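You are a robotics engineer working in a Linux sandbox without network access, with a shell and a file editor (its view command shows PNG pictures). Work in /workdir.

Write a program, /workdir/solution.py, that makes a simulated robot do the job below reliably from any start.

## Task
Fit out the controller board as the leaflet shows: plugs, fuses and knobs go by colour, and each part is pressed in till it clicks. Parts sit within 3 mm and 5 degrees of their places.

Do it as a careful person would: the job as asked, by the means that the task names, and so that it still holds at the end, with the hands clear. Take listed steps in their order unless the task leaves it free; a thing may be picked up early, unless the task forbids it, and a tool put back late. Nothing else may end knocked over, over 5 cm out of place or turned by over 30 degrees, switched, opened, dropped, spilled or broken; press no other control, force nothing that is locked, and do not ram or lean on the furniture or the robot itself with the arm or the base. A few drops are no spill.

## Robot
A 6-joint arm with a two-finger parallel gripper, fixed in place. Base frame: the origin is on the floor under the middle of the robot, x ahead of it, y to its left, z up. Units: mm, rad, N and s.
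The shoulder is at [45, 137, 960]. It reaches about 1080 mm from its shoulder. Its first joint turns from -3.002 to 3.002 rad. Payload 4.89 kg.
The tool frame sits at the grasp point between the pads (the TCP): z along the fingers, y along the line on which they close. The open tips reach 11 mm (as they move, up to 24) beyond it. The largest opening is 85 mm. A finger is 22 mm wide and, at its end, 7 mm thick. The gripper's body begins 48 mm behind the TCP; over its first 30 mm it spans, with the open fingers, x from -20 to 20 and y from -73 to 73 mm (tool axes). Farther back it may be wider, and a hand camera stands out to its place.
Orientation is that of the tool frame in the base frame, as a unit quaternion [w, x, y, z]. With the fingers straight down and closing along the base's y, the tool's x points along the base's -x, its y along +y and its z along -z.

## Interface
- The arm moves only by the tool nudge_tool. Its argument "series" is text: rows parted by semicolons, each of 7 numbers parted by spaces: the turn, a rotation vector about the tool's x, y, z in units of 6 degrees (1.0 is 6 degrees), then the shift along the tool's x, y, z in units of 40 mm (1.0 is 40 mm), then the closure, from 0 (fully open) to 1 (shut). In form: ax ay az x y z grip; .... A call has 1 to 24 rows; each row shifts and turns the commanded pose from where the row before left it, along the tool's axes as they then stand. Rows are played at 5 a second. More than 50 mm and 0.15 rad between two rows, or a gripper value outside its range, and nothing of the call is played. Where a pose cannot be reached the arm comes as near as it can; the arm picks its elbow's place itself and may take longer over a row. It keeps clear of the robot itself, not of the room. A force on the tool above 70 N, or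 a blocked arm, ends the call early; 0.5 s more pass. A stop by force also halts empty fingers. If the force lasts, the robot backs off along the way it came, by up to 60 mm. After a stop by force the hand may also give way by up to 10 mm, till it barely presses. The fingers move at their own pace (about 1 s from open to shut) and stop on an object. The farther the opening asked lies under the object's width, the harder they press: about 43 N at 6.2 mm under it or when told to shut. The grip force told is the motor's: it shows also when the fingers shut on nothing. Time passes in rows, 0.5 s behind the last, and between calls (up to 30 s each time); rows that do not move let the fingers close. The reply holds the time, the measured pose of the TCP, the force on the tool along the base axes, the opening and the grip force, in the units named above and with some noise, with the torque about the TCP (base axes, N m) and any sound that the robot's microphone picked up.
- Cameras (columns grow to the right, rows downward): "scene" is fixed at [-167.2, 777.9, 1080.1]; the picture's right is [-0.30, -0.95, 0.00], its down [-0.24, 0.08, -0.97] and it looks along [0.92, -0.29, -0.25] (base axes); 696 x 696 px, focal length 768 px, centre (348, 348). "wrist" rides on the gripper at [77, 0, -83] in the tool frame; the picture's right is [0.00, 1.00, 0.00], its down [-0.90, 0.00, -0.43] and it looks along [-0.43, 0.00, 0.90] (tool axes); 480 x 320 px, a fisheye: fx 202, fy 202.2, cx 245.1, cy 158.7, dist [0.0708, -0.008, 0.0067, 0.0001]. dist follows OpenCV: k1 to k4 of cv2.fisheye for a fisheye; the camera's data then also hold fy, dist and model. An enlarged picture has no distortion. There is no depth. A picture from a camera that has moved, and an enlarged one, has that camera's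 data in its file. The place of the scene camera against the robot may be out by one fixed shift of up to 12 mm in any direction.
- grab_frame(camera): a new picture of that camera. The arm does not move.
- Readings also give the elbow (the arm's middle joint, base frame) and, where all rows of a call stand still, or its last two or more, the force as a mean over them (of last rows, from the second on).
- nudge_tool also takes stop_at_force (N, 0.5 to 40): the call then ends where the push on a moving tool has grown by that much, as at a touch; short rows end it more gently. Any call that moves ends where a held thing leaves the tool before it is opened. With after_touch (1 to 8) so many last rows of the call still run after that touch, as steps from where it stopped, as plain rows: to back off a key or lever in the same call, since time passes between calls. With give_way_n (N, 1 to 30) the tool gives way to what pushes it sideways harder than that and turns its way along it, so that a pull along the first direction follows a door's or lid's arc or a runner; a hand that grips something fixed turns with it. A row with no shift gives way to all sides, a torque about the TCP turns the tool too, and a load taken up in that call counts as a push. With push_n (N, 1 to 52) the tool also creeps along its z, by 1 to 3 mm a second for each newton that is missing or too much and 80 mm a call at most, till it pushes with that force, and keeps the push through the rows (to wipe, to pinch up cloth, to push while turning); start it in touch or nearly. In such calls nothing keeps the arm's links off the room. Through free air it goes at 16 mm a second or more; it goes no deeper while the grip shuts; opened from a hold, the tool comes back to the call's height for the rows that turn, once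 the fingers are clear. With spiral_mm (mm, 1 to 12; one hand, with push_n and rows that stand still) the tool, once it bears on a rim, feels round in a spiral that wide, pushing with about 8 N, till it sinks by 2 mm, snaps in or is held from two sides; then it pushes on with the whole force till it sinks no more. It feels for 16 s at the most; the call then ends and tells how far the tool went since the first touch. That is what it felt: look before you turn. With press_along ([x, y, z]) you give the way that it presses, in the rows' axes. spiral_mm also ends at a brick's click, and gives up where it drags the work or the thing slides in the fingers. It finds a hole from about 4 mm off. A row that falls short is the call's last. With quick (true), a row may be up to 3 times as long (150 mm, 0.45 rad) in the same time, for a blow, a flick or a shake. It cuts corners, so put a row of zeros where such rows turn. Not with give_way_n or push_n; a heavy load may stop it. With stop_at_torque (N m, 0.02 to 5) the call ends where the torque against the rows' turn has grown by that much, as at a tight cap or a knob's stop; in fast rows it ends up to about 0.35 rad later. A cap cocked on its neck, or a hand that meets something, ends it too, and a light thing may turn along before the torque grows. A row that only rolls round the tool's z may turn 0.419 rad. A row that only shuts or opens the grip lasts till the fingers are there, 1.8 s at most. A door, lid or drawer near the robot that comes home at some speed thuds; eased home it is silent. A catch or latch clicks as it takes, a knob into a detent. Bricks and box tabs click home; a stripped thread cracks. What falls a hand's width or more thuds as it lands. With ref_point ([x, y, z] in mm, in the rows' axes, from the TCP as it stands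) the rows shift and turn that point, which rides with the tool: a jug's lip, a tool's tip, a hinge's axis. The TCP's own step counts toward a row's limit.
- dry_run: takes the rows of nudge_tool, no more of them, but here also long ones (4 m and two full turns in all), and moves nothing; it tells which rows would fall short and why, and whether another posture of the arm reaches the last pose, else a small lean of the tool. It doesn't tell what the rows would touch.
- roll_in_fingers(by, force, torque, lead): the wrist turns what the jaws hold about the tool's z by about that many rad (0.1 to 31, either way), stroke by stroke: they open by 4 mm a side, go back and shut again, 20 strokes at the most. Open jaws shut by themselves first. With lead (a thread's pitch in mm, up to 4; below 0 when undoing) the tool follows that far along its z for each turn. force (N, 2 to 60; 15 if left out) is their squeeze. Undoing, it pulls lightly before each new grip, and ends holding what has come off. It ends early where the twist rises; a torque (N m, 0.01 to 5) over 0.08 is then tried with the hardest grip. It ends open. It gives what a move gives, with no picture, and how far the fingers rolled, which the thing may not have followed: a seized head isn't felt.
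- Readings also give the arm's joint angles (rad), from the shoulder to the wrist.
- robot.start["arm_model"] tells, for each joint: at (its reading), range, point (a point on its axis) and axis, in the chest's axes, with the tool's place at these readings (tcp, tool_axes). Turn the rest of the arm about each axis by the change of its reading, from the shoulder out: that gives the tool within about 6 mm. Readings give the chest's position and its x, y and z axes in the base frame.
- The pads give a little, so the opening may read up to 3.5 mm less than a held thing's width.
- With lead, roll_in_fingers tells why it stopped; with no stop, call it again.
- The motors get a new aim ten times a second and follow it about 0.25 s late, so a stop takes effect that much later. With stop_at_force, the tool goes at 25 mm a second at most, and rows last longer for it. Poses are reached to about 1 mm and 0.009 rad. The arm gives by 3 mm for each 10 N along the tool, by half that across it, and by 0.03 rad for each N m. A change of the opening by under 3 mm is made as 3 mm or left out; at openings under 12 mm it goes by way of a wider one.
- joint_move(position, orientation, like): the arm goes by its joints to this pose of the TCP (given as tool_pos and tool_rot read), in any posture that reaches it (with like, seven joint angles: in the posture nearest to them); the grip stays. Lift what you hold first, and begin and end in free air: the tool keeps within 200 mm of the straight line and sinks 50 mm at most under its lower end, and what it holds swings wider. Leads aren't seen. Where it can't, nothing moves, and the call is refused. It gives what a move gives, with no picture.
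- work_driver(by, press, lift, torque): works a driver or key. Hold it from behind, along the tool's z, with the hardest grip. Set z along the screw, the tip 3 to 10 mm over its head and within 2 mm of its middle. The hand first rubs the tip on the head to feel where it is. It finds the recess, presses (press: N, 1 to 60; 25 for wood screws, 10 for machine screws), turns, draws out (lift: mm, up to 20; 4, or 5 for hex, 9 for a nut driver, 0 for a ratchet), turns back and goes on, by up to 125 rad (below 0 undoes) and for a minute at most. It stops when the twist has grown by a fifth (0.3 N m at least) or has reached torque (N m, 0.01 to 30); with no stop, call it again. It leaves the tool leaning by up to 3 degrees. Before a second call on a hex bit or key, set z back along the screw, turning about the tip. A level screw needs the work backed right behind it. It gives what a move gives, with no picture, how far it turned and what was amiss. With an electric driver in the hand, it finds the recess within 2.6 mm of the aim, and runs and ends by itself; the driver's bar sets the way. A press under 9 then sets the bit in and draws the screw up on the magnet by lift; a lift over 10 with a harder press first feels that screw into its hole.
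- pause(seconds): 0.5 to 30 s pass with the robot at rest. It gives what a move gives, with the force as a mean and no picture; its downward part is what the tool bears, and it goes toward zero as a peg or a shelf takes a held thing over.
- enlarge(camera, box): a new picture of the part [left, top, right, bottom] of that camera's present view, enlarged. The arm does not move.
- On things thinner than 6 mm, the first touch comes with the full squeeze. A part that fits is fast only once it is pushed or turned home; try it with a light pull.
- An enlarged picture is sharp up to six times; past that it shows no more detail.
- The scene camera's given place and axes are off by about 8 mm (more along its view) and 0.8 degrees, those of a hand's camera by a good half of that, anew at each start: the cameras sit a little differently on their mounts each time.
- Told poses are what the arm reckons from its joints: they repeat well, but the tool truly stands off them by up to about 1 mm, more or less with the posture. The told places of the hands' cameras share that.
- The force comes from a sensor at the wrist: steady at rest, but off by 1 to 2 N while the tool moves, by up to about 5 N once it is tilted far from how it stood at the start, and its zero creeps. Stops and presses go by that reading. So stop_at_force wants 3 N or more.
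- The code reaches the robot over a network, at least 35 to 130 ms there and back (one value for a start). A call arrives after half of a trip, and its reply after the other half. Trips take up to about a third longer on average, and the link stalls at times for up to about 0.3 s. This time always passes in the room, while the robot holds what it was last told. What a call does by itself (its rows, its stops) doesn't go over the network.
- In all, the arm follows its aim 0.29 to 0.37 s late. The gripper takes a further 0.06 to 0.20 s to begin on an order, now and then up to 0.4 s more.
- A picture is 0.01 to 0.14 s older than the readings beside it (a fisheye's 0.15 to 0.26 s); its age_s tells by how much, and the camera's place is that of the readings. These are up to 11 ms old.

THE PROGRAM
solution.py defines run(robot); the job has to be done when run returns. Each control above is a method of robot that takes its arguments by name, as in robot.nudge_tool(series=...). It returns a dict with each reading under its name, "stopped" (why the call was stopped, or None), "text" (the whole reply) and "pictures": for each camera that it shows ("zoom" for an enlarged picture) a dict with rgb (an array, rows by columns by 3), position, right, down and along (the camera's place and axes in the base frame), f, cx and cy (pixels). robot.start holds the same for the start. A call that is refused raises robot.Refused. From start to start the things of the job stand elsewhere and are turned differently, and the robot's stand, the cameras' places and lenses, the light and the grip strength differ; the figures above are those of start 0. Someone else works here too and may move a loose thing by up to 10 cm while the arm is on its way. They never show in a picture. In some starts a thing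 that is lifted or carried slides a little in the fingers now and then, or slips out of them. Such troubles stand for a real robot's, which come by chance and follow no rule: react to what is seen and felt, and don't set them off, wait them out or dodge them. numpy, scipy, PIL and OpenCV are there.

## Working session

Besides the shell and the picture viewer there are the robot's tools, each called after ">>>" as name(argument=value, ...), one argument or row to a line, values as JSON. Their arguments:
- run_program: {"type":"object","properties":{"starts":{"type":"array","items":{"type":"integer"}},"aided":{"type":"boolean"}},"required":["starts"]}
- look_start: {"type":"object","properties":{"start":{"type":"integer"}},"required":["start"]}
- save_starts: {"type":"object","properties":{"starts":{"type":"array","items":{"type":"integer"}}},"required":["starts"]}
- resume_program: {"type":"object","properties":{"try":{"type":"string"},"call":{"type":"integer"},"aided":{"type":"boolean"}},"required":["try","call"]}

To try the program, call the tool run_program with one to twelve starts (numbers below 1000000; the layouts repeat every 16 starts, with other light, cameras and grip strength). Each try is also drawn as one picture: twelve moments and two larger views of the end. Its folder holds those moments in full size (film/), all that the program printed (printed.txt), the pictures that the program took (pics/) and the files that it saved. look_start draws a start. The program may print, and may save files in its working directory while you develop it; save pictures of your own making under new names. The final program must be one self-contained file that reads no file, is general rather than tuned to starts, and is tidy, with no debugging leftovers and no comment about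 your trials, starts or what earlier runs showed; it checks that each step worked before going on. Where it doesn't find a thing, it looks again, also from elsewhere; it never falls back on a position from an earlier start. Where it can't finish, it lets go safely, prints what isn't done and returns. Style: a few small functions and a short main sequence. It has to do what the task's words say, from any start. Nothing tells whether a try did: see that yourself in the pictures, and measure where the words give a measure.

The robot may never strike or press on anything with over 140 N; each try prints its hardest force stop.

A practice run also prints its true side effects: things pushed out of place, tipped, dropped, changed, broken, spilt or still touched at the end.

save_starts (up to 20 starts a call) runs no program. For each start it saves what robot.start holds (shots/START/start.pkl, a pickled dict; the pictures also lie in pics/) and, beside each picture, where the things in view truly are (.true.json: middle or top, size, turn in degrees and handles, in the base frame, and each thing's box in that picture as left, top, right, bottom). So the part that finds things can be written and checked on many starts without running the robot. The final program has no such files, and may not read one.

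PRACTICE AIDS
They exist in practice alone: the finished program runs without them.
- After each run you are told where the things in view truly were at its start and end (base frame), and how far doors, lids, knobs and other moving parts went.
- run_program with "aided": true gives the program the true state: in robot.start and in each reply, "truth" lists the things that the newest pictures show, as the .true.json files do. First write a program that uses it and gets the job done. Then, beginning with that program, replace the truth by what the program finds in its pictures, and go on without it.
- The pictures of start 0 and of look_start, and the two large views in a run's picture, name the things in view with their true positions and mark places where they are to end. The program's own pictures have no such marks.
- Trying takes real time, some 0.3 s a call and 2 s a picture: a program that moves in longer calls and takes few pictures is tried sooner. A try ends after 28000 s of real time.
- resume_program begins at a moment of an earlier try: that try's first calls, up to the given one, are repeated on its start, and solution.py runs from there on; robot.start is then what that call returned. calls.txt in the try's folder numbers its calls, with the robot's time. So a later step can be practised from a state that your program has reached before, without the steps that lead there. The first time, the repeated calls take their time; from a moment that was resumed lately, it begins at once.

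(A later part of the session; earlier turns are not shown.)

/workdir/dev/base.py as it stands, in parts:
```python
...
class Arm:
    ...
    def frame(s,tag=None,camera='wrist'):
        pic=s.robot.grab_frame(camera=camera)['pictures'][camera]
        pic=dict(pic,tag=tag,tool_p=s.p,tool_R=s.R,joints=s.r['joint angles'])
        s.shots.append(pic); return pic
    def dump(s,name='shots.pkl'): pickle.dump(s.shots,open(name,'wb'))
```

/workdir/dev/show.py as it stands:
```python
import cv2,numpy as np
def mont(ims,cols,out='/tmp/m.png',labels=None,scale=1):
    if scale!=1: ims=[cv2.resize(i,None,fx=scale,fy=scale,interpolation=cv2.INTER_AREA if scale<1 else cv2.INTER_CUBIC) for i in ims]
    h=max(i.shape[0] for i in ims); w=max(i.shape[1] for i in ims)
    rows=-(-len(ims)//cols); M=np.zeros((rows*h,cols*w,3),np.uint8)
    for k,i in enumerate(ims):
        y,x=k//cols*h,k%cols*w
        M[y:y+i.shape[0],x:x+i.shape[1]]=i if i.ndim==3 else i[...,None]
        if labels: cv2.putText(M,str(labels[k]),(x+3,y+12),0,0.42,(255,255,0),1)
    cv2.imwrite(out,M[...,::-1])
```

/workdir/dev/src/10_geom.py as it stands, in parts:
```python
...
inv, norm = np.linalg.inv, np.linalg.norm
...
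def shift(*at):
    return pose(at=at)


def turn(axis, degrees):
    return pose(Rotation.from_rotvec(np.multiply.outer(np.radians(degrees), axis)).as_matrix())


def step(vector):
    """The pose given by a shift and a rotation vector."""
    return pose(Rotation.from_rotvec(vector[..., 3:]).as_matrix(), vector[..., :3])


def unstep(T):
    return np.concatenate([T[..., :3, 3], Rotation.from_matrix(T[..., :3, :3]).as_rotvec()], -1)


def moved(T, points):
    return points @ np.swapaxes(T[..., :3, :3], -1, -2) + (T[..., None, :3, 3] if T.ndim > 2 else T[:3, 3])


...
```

View /tmp/m.png

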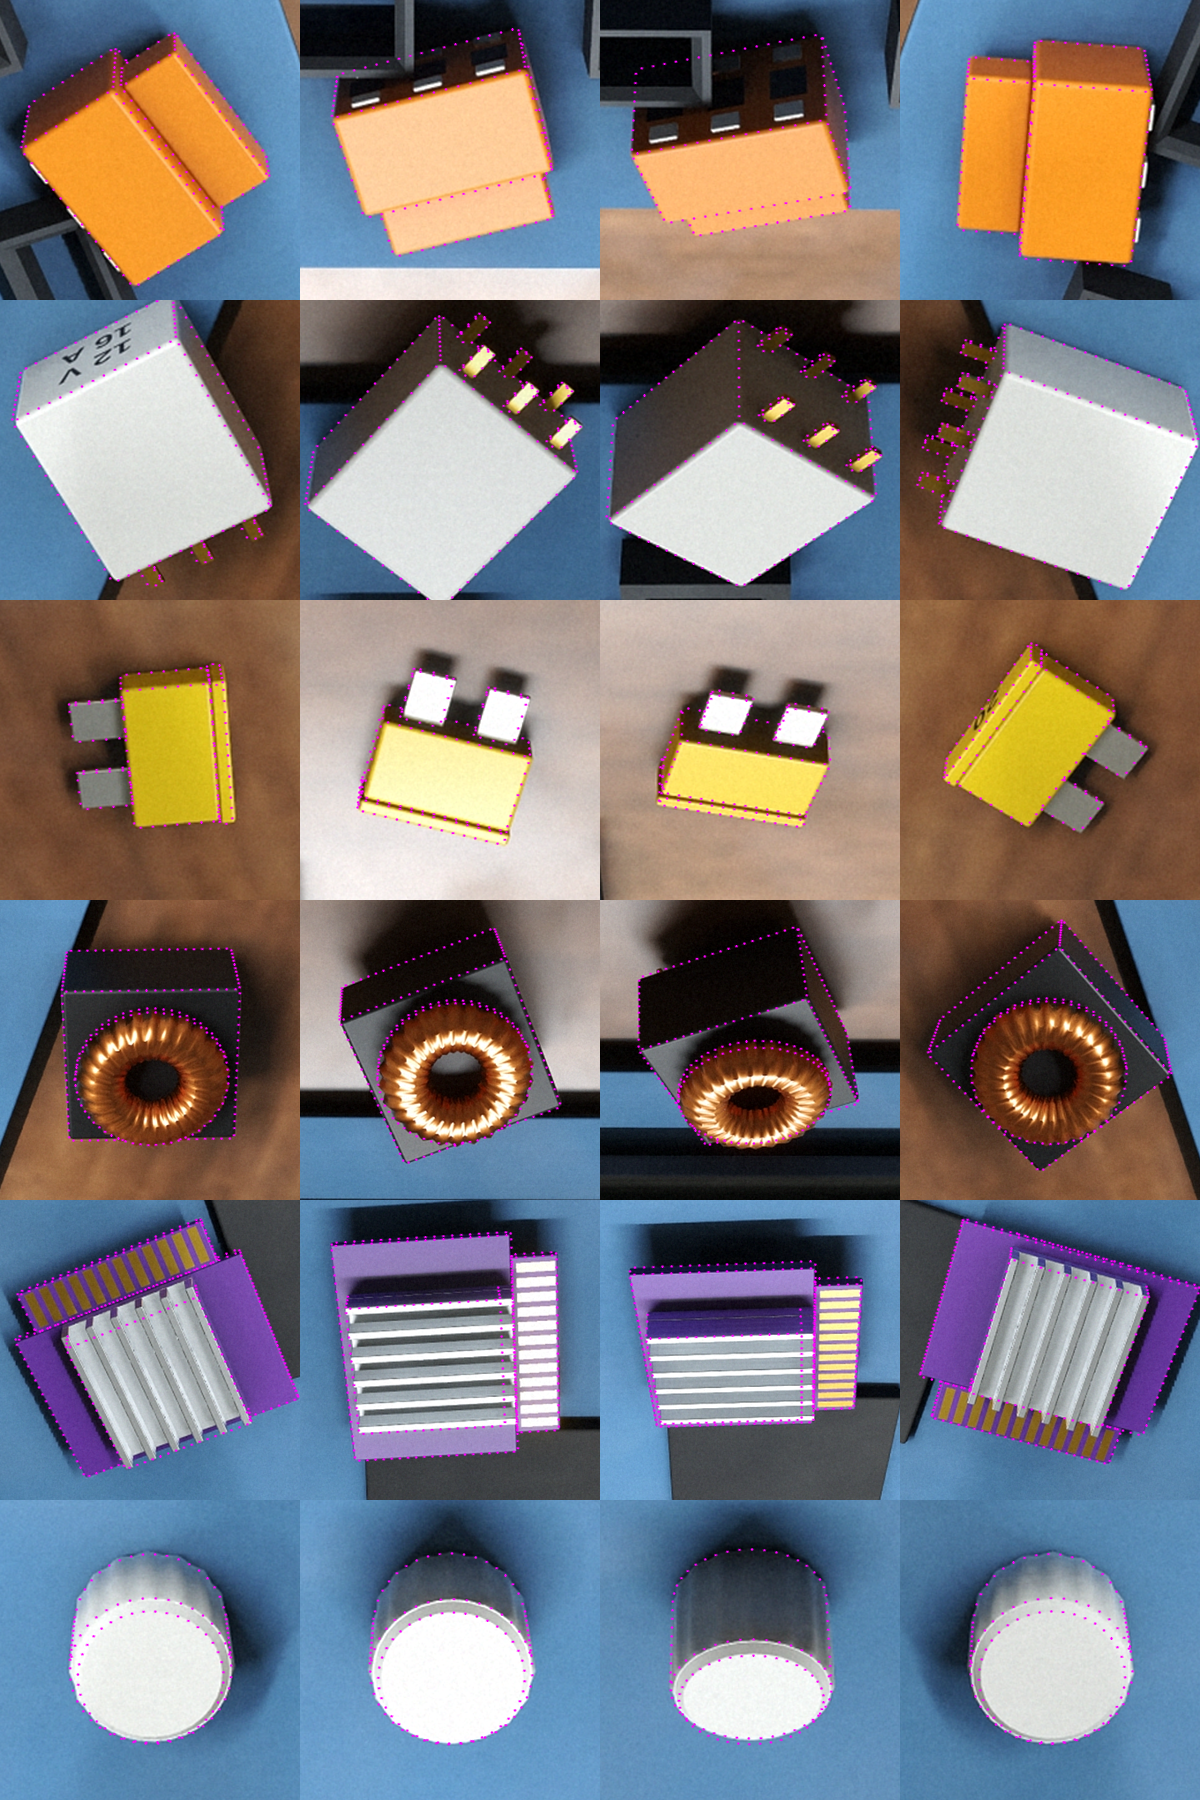

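```bash
cd /workdir/dev; cat > src/30_hand.py <<'EOF'


# ---------------------------------------------------------------- the arm and its hand

DOWN = turn(Y, 180)


class Hand:
    """Moves the tool. Poses are given in the work frame, which is the base frame until the board is found."""

    def __init__(self, robot):
        self.robot, self.reading, self.frame, self.closure = robot, robot.start, np.eye(4), 0.0
        self.lens = robot.start["pictures"]["wrist"]
        self.camera = inv(self.pose) @ camera_pose(self.lens)
        self.camera_error = np.eye(4)
        model = robot.start["arm_model"]
        points = np.array(model["point"] + [model["tcp"]]) + robot.start["chest position"]
        across = np.array(model["axis"][1])
        self.side = (points[6] - points[0]) @ across
        self.inset = (points[6] - points[4]) @ across
        points -= np.outer((points - points[0]) @ across, across)
        self.shoulder = points[1]
        self.upper, self.fore, self.wrist, self.length = (norm(points[a] - points[b]) for a, b in ((1, 3), (3, 4), (5, 7), (5, 7)))
        self.wrist = norm(np.cross(points[5] - points[7], model["axis"][6]))
        self.length = abs((points[5] - points[7]) @ model["axis"][6])

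    @property
    def pose(self):
        w, x, y, z = self.reading["tool_rot"]
        return inv(self.frame) @ pose(Rotation.from_quat([x, y, z, w]).as_matrix(), self.reading["tool_pos"])

    @property
    def width(self):
        return self.reading["gripper_width"]

    def posture(self, T):
        """For tool poses: whether the arm reaches them, its last joint's angle and the middles of its wrist joints."""
        T = self.frame @ T
        axis = T[..., :3, 2]
        second = T[..., :3, 3] - self.length * axis
        out = second - self.shoulder
        swing = np.arctan2(out[..., 1], out[..., 0]) - np.arcsin(np.minimum(self.side / norm(out[..., :2], axis=-1), 1))
        across = np.stack([-np.sin(swing), np.cos(swing), 0 * swing], -1)
        link = np.cross(across, axis)
        bend = norm(link, axis=-1)
        link = link / np.maximum(bend, 1e-9)[..., None]
        first = second + self.wrist * link
        stretch = norm(first - self.inset * across - self.shoulder, axis=-1)
        roll = np.arctan2(-(link * T[..., :3, 1]).sum(-1), (link * T[..., :3, 0]).sum(-1))
        fine = (stretch < self.upper + self.fore - 12) & (stretch > 300) & (bend > 0.35) & (abs(roll) < 2.9)
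        joints = np.stack([second, first, first - self.inset * across], -2)
        return fine, roll, moved(inv(self.frame), joints)

    def way(self, start, goal, stride=48, sweep=0.14):
        """Poses from start to goal: straight, and rolling the way round that the last joint allows."""
        ends = []
        for T in (start, goal):
            axis = np.cross(-Z, T[:3, 2])
            lean = axis * np.arctan2(norm(axis), -T[2, 2]) / max(norm(axis), 1e-9)
            upright = Rotation.from_rotvec(-lean).as_matrix() @ T[:3, :3] @ DOWN[:3, :3]
            ends.append(np.r_[T[:3, 3], lean, np.arctan2(upright[1, 0], upright[0, 0])])
        change = ends[1] - ends[0]
        rolled = self.posture(start)[1] - self.posture(goal)[1]
        change[6] += 2 * np.pi * np.round((rolled - change[6]) / (2 * np.pi))
        count = int(max(norm(change[:3]) / stride, np.hypot(norm(change[3:6]), change[6]) * 1.05 / sweep)) + 1
        q = ends[0] + np.outer(np.arange(1, count + 1) / count, change)
        return step(q[:, :6]) @ turn(Z, np.degrees(q[:, 6])) @ DOWN

    def follow(self, poses, rest=1, **options):
        """Plays poses as rows, then rests; tells why it was stopped, if it was."""
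        poses = np.array([self.pose, *poses])
        steps = unstep(inv(poses[:-1]) @ poses[1:]) if len(poses) > 1 else np.zeros((0, 6))
        rows = [[*s[3:] / np.radians(6), *s[:3] / 40, self.closure] for s in [*steps, *np.zeros((rest, 6))]]
        for first in range(0, len(rows), 24):
            series = ";".join(" ".join(f"{value:.5f}" for value in row) for row in rows[first:first + 24])
            self.reading = self.robot.nudge_tool(series=series, **options)
            if self.reading["stopped"]:
                break
        return self.reading["stopped"]

    def go(self, *goals, stride=48, rest=1, **options):
        starts = [self.pose, *goals]
        return self.follow([T for a, b in zip(starts, goals) for T in self.way(a, b, stride)], rest, **options)

    def open_to(self, width):
        self.closure = float(np.clip(1 - width / 85, 0, 1))
        self.follow([], rest=1)
EOF
cat > lab.py <<'EOF'
import sys,pickle,time
sys.path.insert(0,'/workdir/dev')
exec(open('/workdir/dev/src/10_geom.py').read())
def camera_pose(p): return pose(np.c_[p['right'],p['down'],p['along']],p['position'])
exec(open('/workdir/dev/src/30_hand.py').read())
np.set_printoptions(precision=2,suppress=True,linewidth=150)
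def say(h,msg=''):
    r=h.reading; extra={k:v for k,v in r.items() if k not in('stopped','text','time_s','tool_pos','tool_rot','wrist_force','wrist_torque','gripper_width','finger_force','joint angles','elbow','chest position','chest axes','pictures',"joints allow a turn about the tool's z of",'arm_model')}
    print(f"{r['time_s']:.1f} {msg} p={h.pose[:3,3]} F={inv(h.frame)[:3,:3]@r['wrist_force']} w={h.width} g={r['finger_force']} {r['stopped'] or ''} {extra or ''}")
EOF
cd ..; cat > solution.py <<'EOF'
exec(open('/workdir/dev/lab.py').read())
def run(robot):
    h=Hand(robot); print(h.side,h.inset,h.upper,h.fore,h.wrist,h.length,h.shoulder,h.posture(h.pose))
    shots=[]
    sc=robot.start['pictures']['scene']; C=camera_pose(sc)
    def scene(tag,half=130,off=-60):
        c=moved(inv(C),moved(h.frame@h.pose,np.array([0,0,off]))); u,v=348+sc['f']*c[:2]/c[2]
        p=robot.enlarge(camera='scene',box=[int(u-half),int(max(v-half,0)),int(u+half),int(v+half)])['pictures']['zoom']; shots.append(dict(p,tag=tag,T=h.frame@h.pose,w=h.width))
    T=shift(420,592,1000)@turn(Z,-17.5+180)@DOWN
    h.go(T); say(h); print(h.posture(h.pose)[1],h.reading['joint angles'])
    for w in (85,50,28,0):
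        h.open_to(w); say(h,w); scene(w)
    h.open_to(28)
    h.go(T@turn(Z,90)); scene('side'); scene('tips',45,0);print(h.posture(h.pose)[1],h.reading['joint angles'])
    h.go(T@turn(Z,180)); scene('tips',45,0)
    h.frame=shift(686.06,515.83,750)@turn(Z,-45)
    h.go(shift(200,-50,100)@turn(Z,90)@DOWN)
    for w in (85,50,28,0):
        h.go(shift(200,-50,38)@turn(Z,90)@DOWN); h.open_to(w); say(h)
        h.go(shift(200,-50,12)@turn(Z,90)@DOWN,stride=2,stop_at_force=4); say(h,'touch')
        h.follow([],rest=3); say(h,'rest')
    h.open_to(28)
    for tilt in (-30,-45,30,45,58):
        T=turn(Z,90)@turn(Y,-tilt)@DOWN
        h.go(shift(200,-50,70)@T); h.go(shift(200,-50,45)@T); say(h,tilt); print(h.posture(h.pose)[1:],h.reading['joint angles'])
        h.go(shift(200,-50,12)@T,stride=2,stop_at_force=4); say(h,'touch'); P=moved(h.pose,np.array([[11,0,24],[-11,0,24]])); print(P[:,2])
        h.go(shift(0,0,30)@h.pose)
    pickle.dump(shots,open('shots.pkl','wb'))
EOF
```

```text
(no output)
```

>>> run_program(
  starts=[0],
)

```text
start 0: the program ran to its end; ended at 83 s after 53 calls; force stops 0; side effects: none; picture: runs/009_start0/film.png
truly, at the start (base frame, mm): green terminal plug middle [547.0, 813.0, 758.0], turned 94.0 degrees; orange terminal plug middle [562.0, 752.0, 763.0], turned -30.0 degrees; blue terminal plug middle [641.0, 721.0, 758.0], turned -62.0 degrees; grey terminal plug middle [625.0, 665.0, 768.0], turned -45.0 degrees; white relay middle [457.0, 608.0, 764.0], turned 94.0 degrees; white relay middle [505.0, 645.0, 764.0], turned 175.0 degrees; white relay middle [692.0, 678.0, 758.0], turned -96.0 degrees; red fuse middle [479.0, 566.0, 753.0], turned -141.0 degrees; blue fuse middle [505.0, 559.0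, 759.0], turned 27.0 degrees; yellow fuse middle [360.0, 672.0, 753.0], turned 120.0 degrees; plug-in transformer middle [642.0, 392.0, 765.0], turned 66.0 degrees; purple driver card middle [817.0, 404.0, 763.0], turned 48.0 degrees; purple driver card middle [886.0, 277.0, 763.0], turned 94.0 degrees; red knob middle [846.0, 247.0, 764.0], turned -31.0 degrees; white knob middle [757.0, 355.0, 764.0], turned -45.0 degrees; blue knob middle [794.0, 242.0, 758.0], turned 23.0 degrees
truly, at the end (base frame, mm): green terminal plug middle [547.0, 813.0, 758.0], turned 94.0 degrees; orange terminal plug middle [562.0, 752.0, 763.0], turned -30.0 degrees; blue terminal plug middle [641.0, 721.0, 758.0], turned -62.0 degrees; grey terminal plug middle [625.0, 665.0, 768.0], turned -45.0 degrees; white relay middle [457.0, 608.0, 764.0], turned 94.0 degrees; white relay middle [505.0, 645.0, 764.0], turned 175.0 degrees; white relay middle [692.0, 678.0, 758.0], turned -96.0 degrees; red fuse middle [479.0, 566.0, 753.0], turned -141.0 degrees; blue fuse middle [505.0, 559.0, 759.0], turned 27.0 degrees; yellow fuse middle [360.0, 672.0, 753.0], turned 120.0 degrees; plug-in transformer middle [642.0, 392.0, 765.0], turned 66.0 degrees; purple driver card middle [817.0, 404.0, 763.0], turned 48.0 degrees; purple driver card middle [886.0, 277.0, 763.0], turned 94.0 degrees; red knob middle [846.0, 247.0, 764.0], turned -31.0 degrees; white knob middle [750.0, 368.0, 764.0], turned -31.0 degrees; blue knob middle [794.0, 242.0, 758.0], turned 23.0 degrees
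 reach, approached as far as the arm can': 'row 1 (row 1: joint 3 at its end (1 is at the shoulder); short by 3.0 mm and 0.087 rad)'}
(np.float64(-0.4045437433698914), array([[197.29,  60.95, 263.35],
       [157.9 , -19.64, 307.46],
       [272.06, -75.43, 307.46]])) [0.33, 1.442, 0.0, 0.021, 1.005, 1.787, -0.407]
61.7 touch p=[195.42 -63.99  41.1 ] F=[-0.35 -0.78  1.5 ] w=27.9 g=0.0  {'out of reach, approached as far as the arm can': 'row 10 (row 10: joint 3 at its end (1 is at the shoulder); short by 3.0 mm and 0.017 rad)'}
[26.27 14.88]
66.7 30 p=[199.67 -49.99  45.1 ] F=[-0.35  1.77  1.  ] w=27.9 g=0.1  
(np.float64(-0.5409699958402714), array([[ 199.3 , -170.84,  254.85],
       [ 147.94, -245.11,  211.97],
       [ 252.45, -317.37,  211.97]])) [0.18, 0.843, 0.0, 1.525, 2.81, 1.285, -0.541]
69.3 touch p=[199.45 -49.91  31.9 ] F=[-0.21  1.77  1.1 ] w=27.9 g=0.0 stopped in row 10: the force on the tool changed by as much as was asked; the commanded pose now lies on the row's line, as far along as the tool got {'stopped in row 10': "the force on the tool changed by as much as was asked; the commanded pose now lies on the row's line, as far along as the tool got"}
[ 5.61 16.56]
72.9 45 p=[200.3 -50.2  44.8] F=[-0.28  1.98  1.3 ] w=27.9 g=0.0  
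(np.float64(-0.4950011465017604), array([[ 199.99, -221.78,  215.56],
       [ 152.67, -283.85,  153.11],
       [ 253.71, -360.88,  153.11]])) [0.134, 0.897, 0.0, 1.637, 3.21, 1.127, -0.494]
75.7 touch p=[200.3  -50.62  30.4 ] F=[-0.07  2.33  2.  ] w=27.9 g=0.1 stopped in row 10: the force on the tool changed by as much as was asked; the commanded pose now lies on the row's line, as far along as the tool got {'stopped in row 10': "the force on the tool changed by as much as was asked; the commanded pose now lies on the row's line, as far along as the tool got"}
[ 5.68 21.27]
79.3 58 p=[200.44 -50.34  45.3 ] F=[0.28 3.68 1.6 ] w=27.9 g=0.0  
(np.float64(-0.4146960596827757), array([[ 202.22, -255.34,  174.04],
       [ 162.02, -304.26,   96.69],
       [ 260.19, -384.92,   96.69]])) [0.098, 0.993, 0.0, 1.658, 3.538, 0.998, -0.412]
82.0 touch p=[199.81 -49.7   28.6 ] F=[-0.07  3.32  1.9 ] w=27.9 g=0.0 stopped in row 10: the force on the tool changed by as much as was asked; the commanded pose now lies on the row's line, as far along as the tool got {'stopped in row 10': "the force on the tool changed by as much as was asked; the commanded pose now lies on the row's line, as far along as the tool got"}
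[ 6.47 25.06]
```

```bash
cd /workdir; head -48 runs/009*/printed.txt
```

```text
134.04851 127.05779 424.9976076653761 392.01465526069893 99.95561290654835 242.07559524052445 [ 59.99  -0.01 960.  ] (np.True_, np.float64(0.10813554052638075), array([[ 596.8 ,  193.1 , 1258.38],
       [ 497.43,  182.31, 1258.38],
       [ 511.14,   56.  , 1258.38]]))
5.3  p=[ 419.   592.  1000.8] F=[ 0.2 -0.4 -0.3] w=85.2 g=0.0  
-2.005662258146455 [0.831, 0.483, 0.0, 1.328, 1.817, 1.571, -2.005]
6.2 85 p=[ 419.2  591.8 1000.9] F=[-0.1 -0.3  0.1] w=85.2 g=0.0  {'mean force': [0.32, -0.41, 0.16]}
7.7 50 p=[ 419.2  591.9 1000.9] F=[ 0.1 -0.3  0.1] w=50.4 g=0.0  {'mean force': [0.33, -0.41, 0.09]}
9.2 28 p=[ 419.2  591.8 1000.9] F=[ 0.2 -0.2  0.1] w=28.5 g=0.1  {'mean force': [0.3, -0.39, 0.1]}
10.7 0 p=[ 419.2  591.8 1000.9] F=[ 0.5 -0.6 -0.1] w=0.0 g=32.0  {'mean force': [0.35, -0.41, 0.14]}
-0.43943613702795653 [0.831, 0.489, 0.0, 1.319, 1.806, 1.574, -0.44]
27.5  p=[200.87 -49.35  39.4 ] F=[-0.07  0.21  0.1 ] w=84.9 g=0.0  {'mean force': [0.07, -0.01, 0.41]}
29.3 touch p=[200.23 -49.42  32.7 ] F=[0.78 0.07 1.8 ] w=84.9 g=0.3 stopped in row 6: the force on the tool changed by as much as was asked; the commanded pose now lies on the row's line, as far along as the tool got {'stopped in row 6': "the force on the tool changed by as much as was asked; the commanded pose now lies on the row's line, as far along as the tool got"}
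30.7 rest p=[200.44 -50.34  33.  ] F=[-0.64  0.64  0.7 ] w=85.2 g=0.1  {'mean force': [0.11, 0.25, 1.21]}
33.4  p=[200.73 -49.35  39.2 ] F=[ 0.92 -0.21  3.8 ] w=50.1 g=0.1  {'mean force': [0.31, -0.31, 2.59]}
34.7 touch p=[200.66 -49.42  38.7 ] F=[-0.21  0.07  0.1 ] w=50.1 g=0.0 stopped in row 3: the force on the tool changed by as much as was asked; the commanded pose now lies on the row's line, as far along as the tool got {'stopped in row 3': "the force on the tool changed by as much as was asked; the commanded pose now lies on the row's line, as far along as the tool got"}
36.0 rest p=[200.58 -49.21  38.8 ] F=[-0.57  0.14 -0.2 ] w=50.1 g=0.0  {'mean force': [-0.23, 0.13, 0.0]}
38.5  p=[199.6  -49.91  37.7 ] F=[-0.28 -0.   -0.4 ] w=27.9 g=0.0  {'mean force': [-0.2, 0.04, -0.07]}
40.5 touch p=[199.88 -49.91  29.5 ] F=[-0.07 -0.21  0.6 ] w=27.9 g=0.4 stopped in row 7: the force on the tool changed by as much as was asked; the commanded pose now lies on the row's line, as far along as the tool got {'stopped in row 7': "the force on the tool changed by as much as was asked; the commanded pose now lies on the row's line, as far along as the tool got"}
41.9 rest p=[199.81 -49.84  29.5 ] F=[-0.14  0.14  0.3 ] w=27.9 g=0.0  {'mean force': [-0.31, -0.26, 0.31]}
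44.6  p=[200.09 -50.83  37.7 ] F=[-0.14  0.28  0.  ] w=0.0 g=34.7  {'mean force': [-0.24, 0.24, -0.12]}
46.6 touch p=[200.02 -49.91  29.7 ] F=[-0.28 -0.85  1.6 ] w=0.0 g=34.9 stopped in row 7: the force on the tool changed by as much as was asked; the commanded pose now lies on the row's line, as far along as the tool got {'stopped in row 7': "the force on the tool changed by as much as was asked; the commanded pose now lies on the row's line, as far along as the tool got"}
47.9 rest p=[200.02 -49.91  29.7 ] F=[-0.21 -0.49  0.5 ] w=0.0 g=34.9  {'mean force': [-0.26, -0.11, 0.53]}
51.9 -30 p=[199.67 -51.26  61.1 ] F=[-0.57 -1.13  1.2 ] w=27.9 g=0.1  {'out of reach, approached as far as the arm can': 'row 1 (row 1: joint 3 at its end (1 is at the shoulder); short by 17.0 mm and 0.052 rad)'}
(np.float64(-0.4112726234825126), array([[198.74,  59.62, 276.29],
       [158.7 , -21.87, 318.1 ],
       [272.74, -77.9 , 318.1 ]])) [0.328, 1.408, 0.0, 0.061, 1.038, 1.777, -0.412]
56.1 touch p=[198.53 -53.1   31.9 ] F=[-0.35  0.07  1.1 ] w=27.9 g=0.1 stopped in row 18: the force on the tool changed by as much as was asked; the commanded pose now lies on the row's line, as far along as the tool got {'stopped in row 18': "the force on the tool changed by as much as was asked; the commanded pose now lies on the row's line, as far along as the tool got"}
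[16.06  5.56]
59.0 -45 p=[198.25 -55.64  51.2 ] F=[-0.42 -0.57  0.5 ] w=27.9 g=0.0  {'out of reach, approached as far as the arm can': 'row 1 (row 1: joint 3 at its end (1 is at the shoulder); short by 3.0 mm and 0.087 rad)'}
(np.float64(-0.4045437433698914), array([[197.29,  60.95, 263.35],
       [157.9 , -19.64, 307.46],
       [272.06, -75.43, 307.46]])) [0.33, 1.442, 0.0, 0.021, 1.005, 1.787, -0.407]
61.7 touch p=[195.42 -63.99  41.1 ] F=[-0.35 -0.78  1.5 ] w=27.9 g=0.0  {'out of reach, approached as far as the arm can': 'row 10 (row 10: joint 3 at its end (1 is at the shoulder); short by 3.0 mm and 0.017 rad)'}
[26.27 14.88]
66.7 30 p=[199.67 -49.99  45.1 ] F=[-0.35  1.77  1.  ] w=27.9 g=0.1  
(np.float64(-0.5409699958402714), array([[ 199.3 , -170.84,  254.85],
       [ 147.94, -245.11,  211.97],
       [ 252.45, -317.37,  211.97]])) [0.18, 0.843, 0.0, 1.525, 2.81, 1.285, -0.541]
69.3 touch p=[199.45 -49.91  31.9 ] F=[-0.21  1.77  1.1 ] w=27.9 g=0.0 stopped in row 10: the force on the tool changed by as much as was asked; the commanded pose now lies on the row's line, as far along as the tool got {'stopped in row 10': "the force on the tool changed by as much as was asked; the commanded pose now lies on the row's line, as far along as the tool got"}
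[ 5.61 16.56]
72.9 45 p=[200.3 -50.2  44.8] F=[-0.28  1.98  1.3 ] w=27.9 g=0.0  
(np.float64(-0.4950011465017604), array([[ 199.99, -221.78,  215.56],
       [ 152.67, -283.85,  153.11],
       [ 253.71, -360.88,  153.11]])) [0.134, 0.897, 0.0, 1.637, 3.21, 1.127, -0.494]
75.7 touch p=[200.3  -50.62  30.4 ] F=[-0.07  2.33  2.  ] w=27.9 g=0.1 stopped in row 10: the force on the tool changed by as much as was asked; the commanded pose now lies on the row's line, as far along as the tool got {'stopped in row 10': "the force on the tool changed by as much as was asked; the commanded pose now lies on the row's line, as far along as the tool got"}
[ 5.68 21.27]
79.3 58 p=[200.44 -50.34  45.3 ] F=[0.28 3.68 1.6 ] w=27.9 g=0.0  
(np.float64(-0.4146960596827757), array([[ 202.22, -255.34,  174.04],
```

```bash
cd /workdir/dev; python3 - <<'EOF'
from lab import *
from show import mont
S=pickle.load(open('../runs/009_start0/shots.pkl','rb'))
ims=[]
for p,ax,rng,s in ((S[0],1,(100,-200,40),2.5),(S[2],1,(100,-200,40),2.5),(S[4],0,(130,-200,40),2.5),(S[5],0,(35,-40,30),7),(S[6],1,(35,-40,30),7)):
    a,z=np.meshgrid(np.arange(-rng[0],rng[0],1/s),np.arange(rng[1],rng[2],1/s))
    P=np.zeros(a.shape+(3,)); P[...,ax]=a; P[...,2]=z
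    c=moved(inv(camera_pose(p))@p['T'],P); uv=(np.array([p['cx'],p['cy']])+p['f']*c[...,:2]/c[...,2:]).astype(np.float32)
    im=cv2.remap((255*(p['rgb']/255)**.6).astype(np.uint8),uv,None,cv2.INTER_LINEAR)
    g=20 if s<5 else 5
    for A in range(-200,200,g):
        for Zz in range(-200,50,g): cv2.drawMarker(im,(int((A+rng[0])*s),int((Zz-rng[1])*s)),(255,0,0) if A and Zz else (0,255,0),0,4)
    ims.append(im)
mont(ims,3)
EOF
```

```text
(no output)
```

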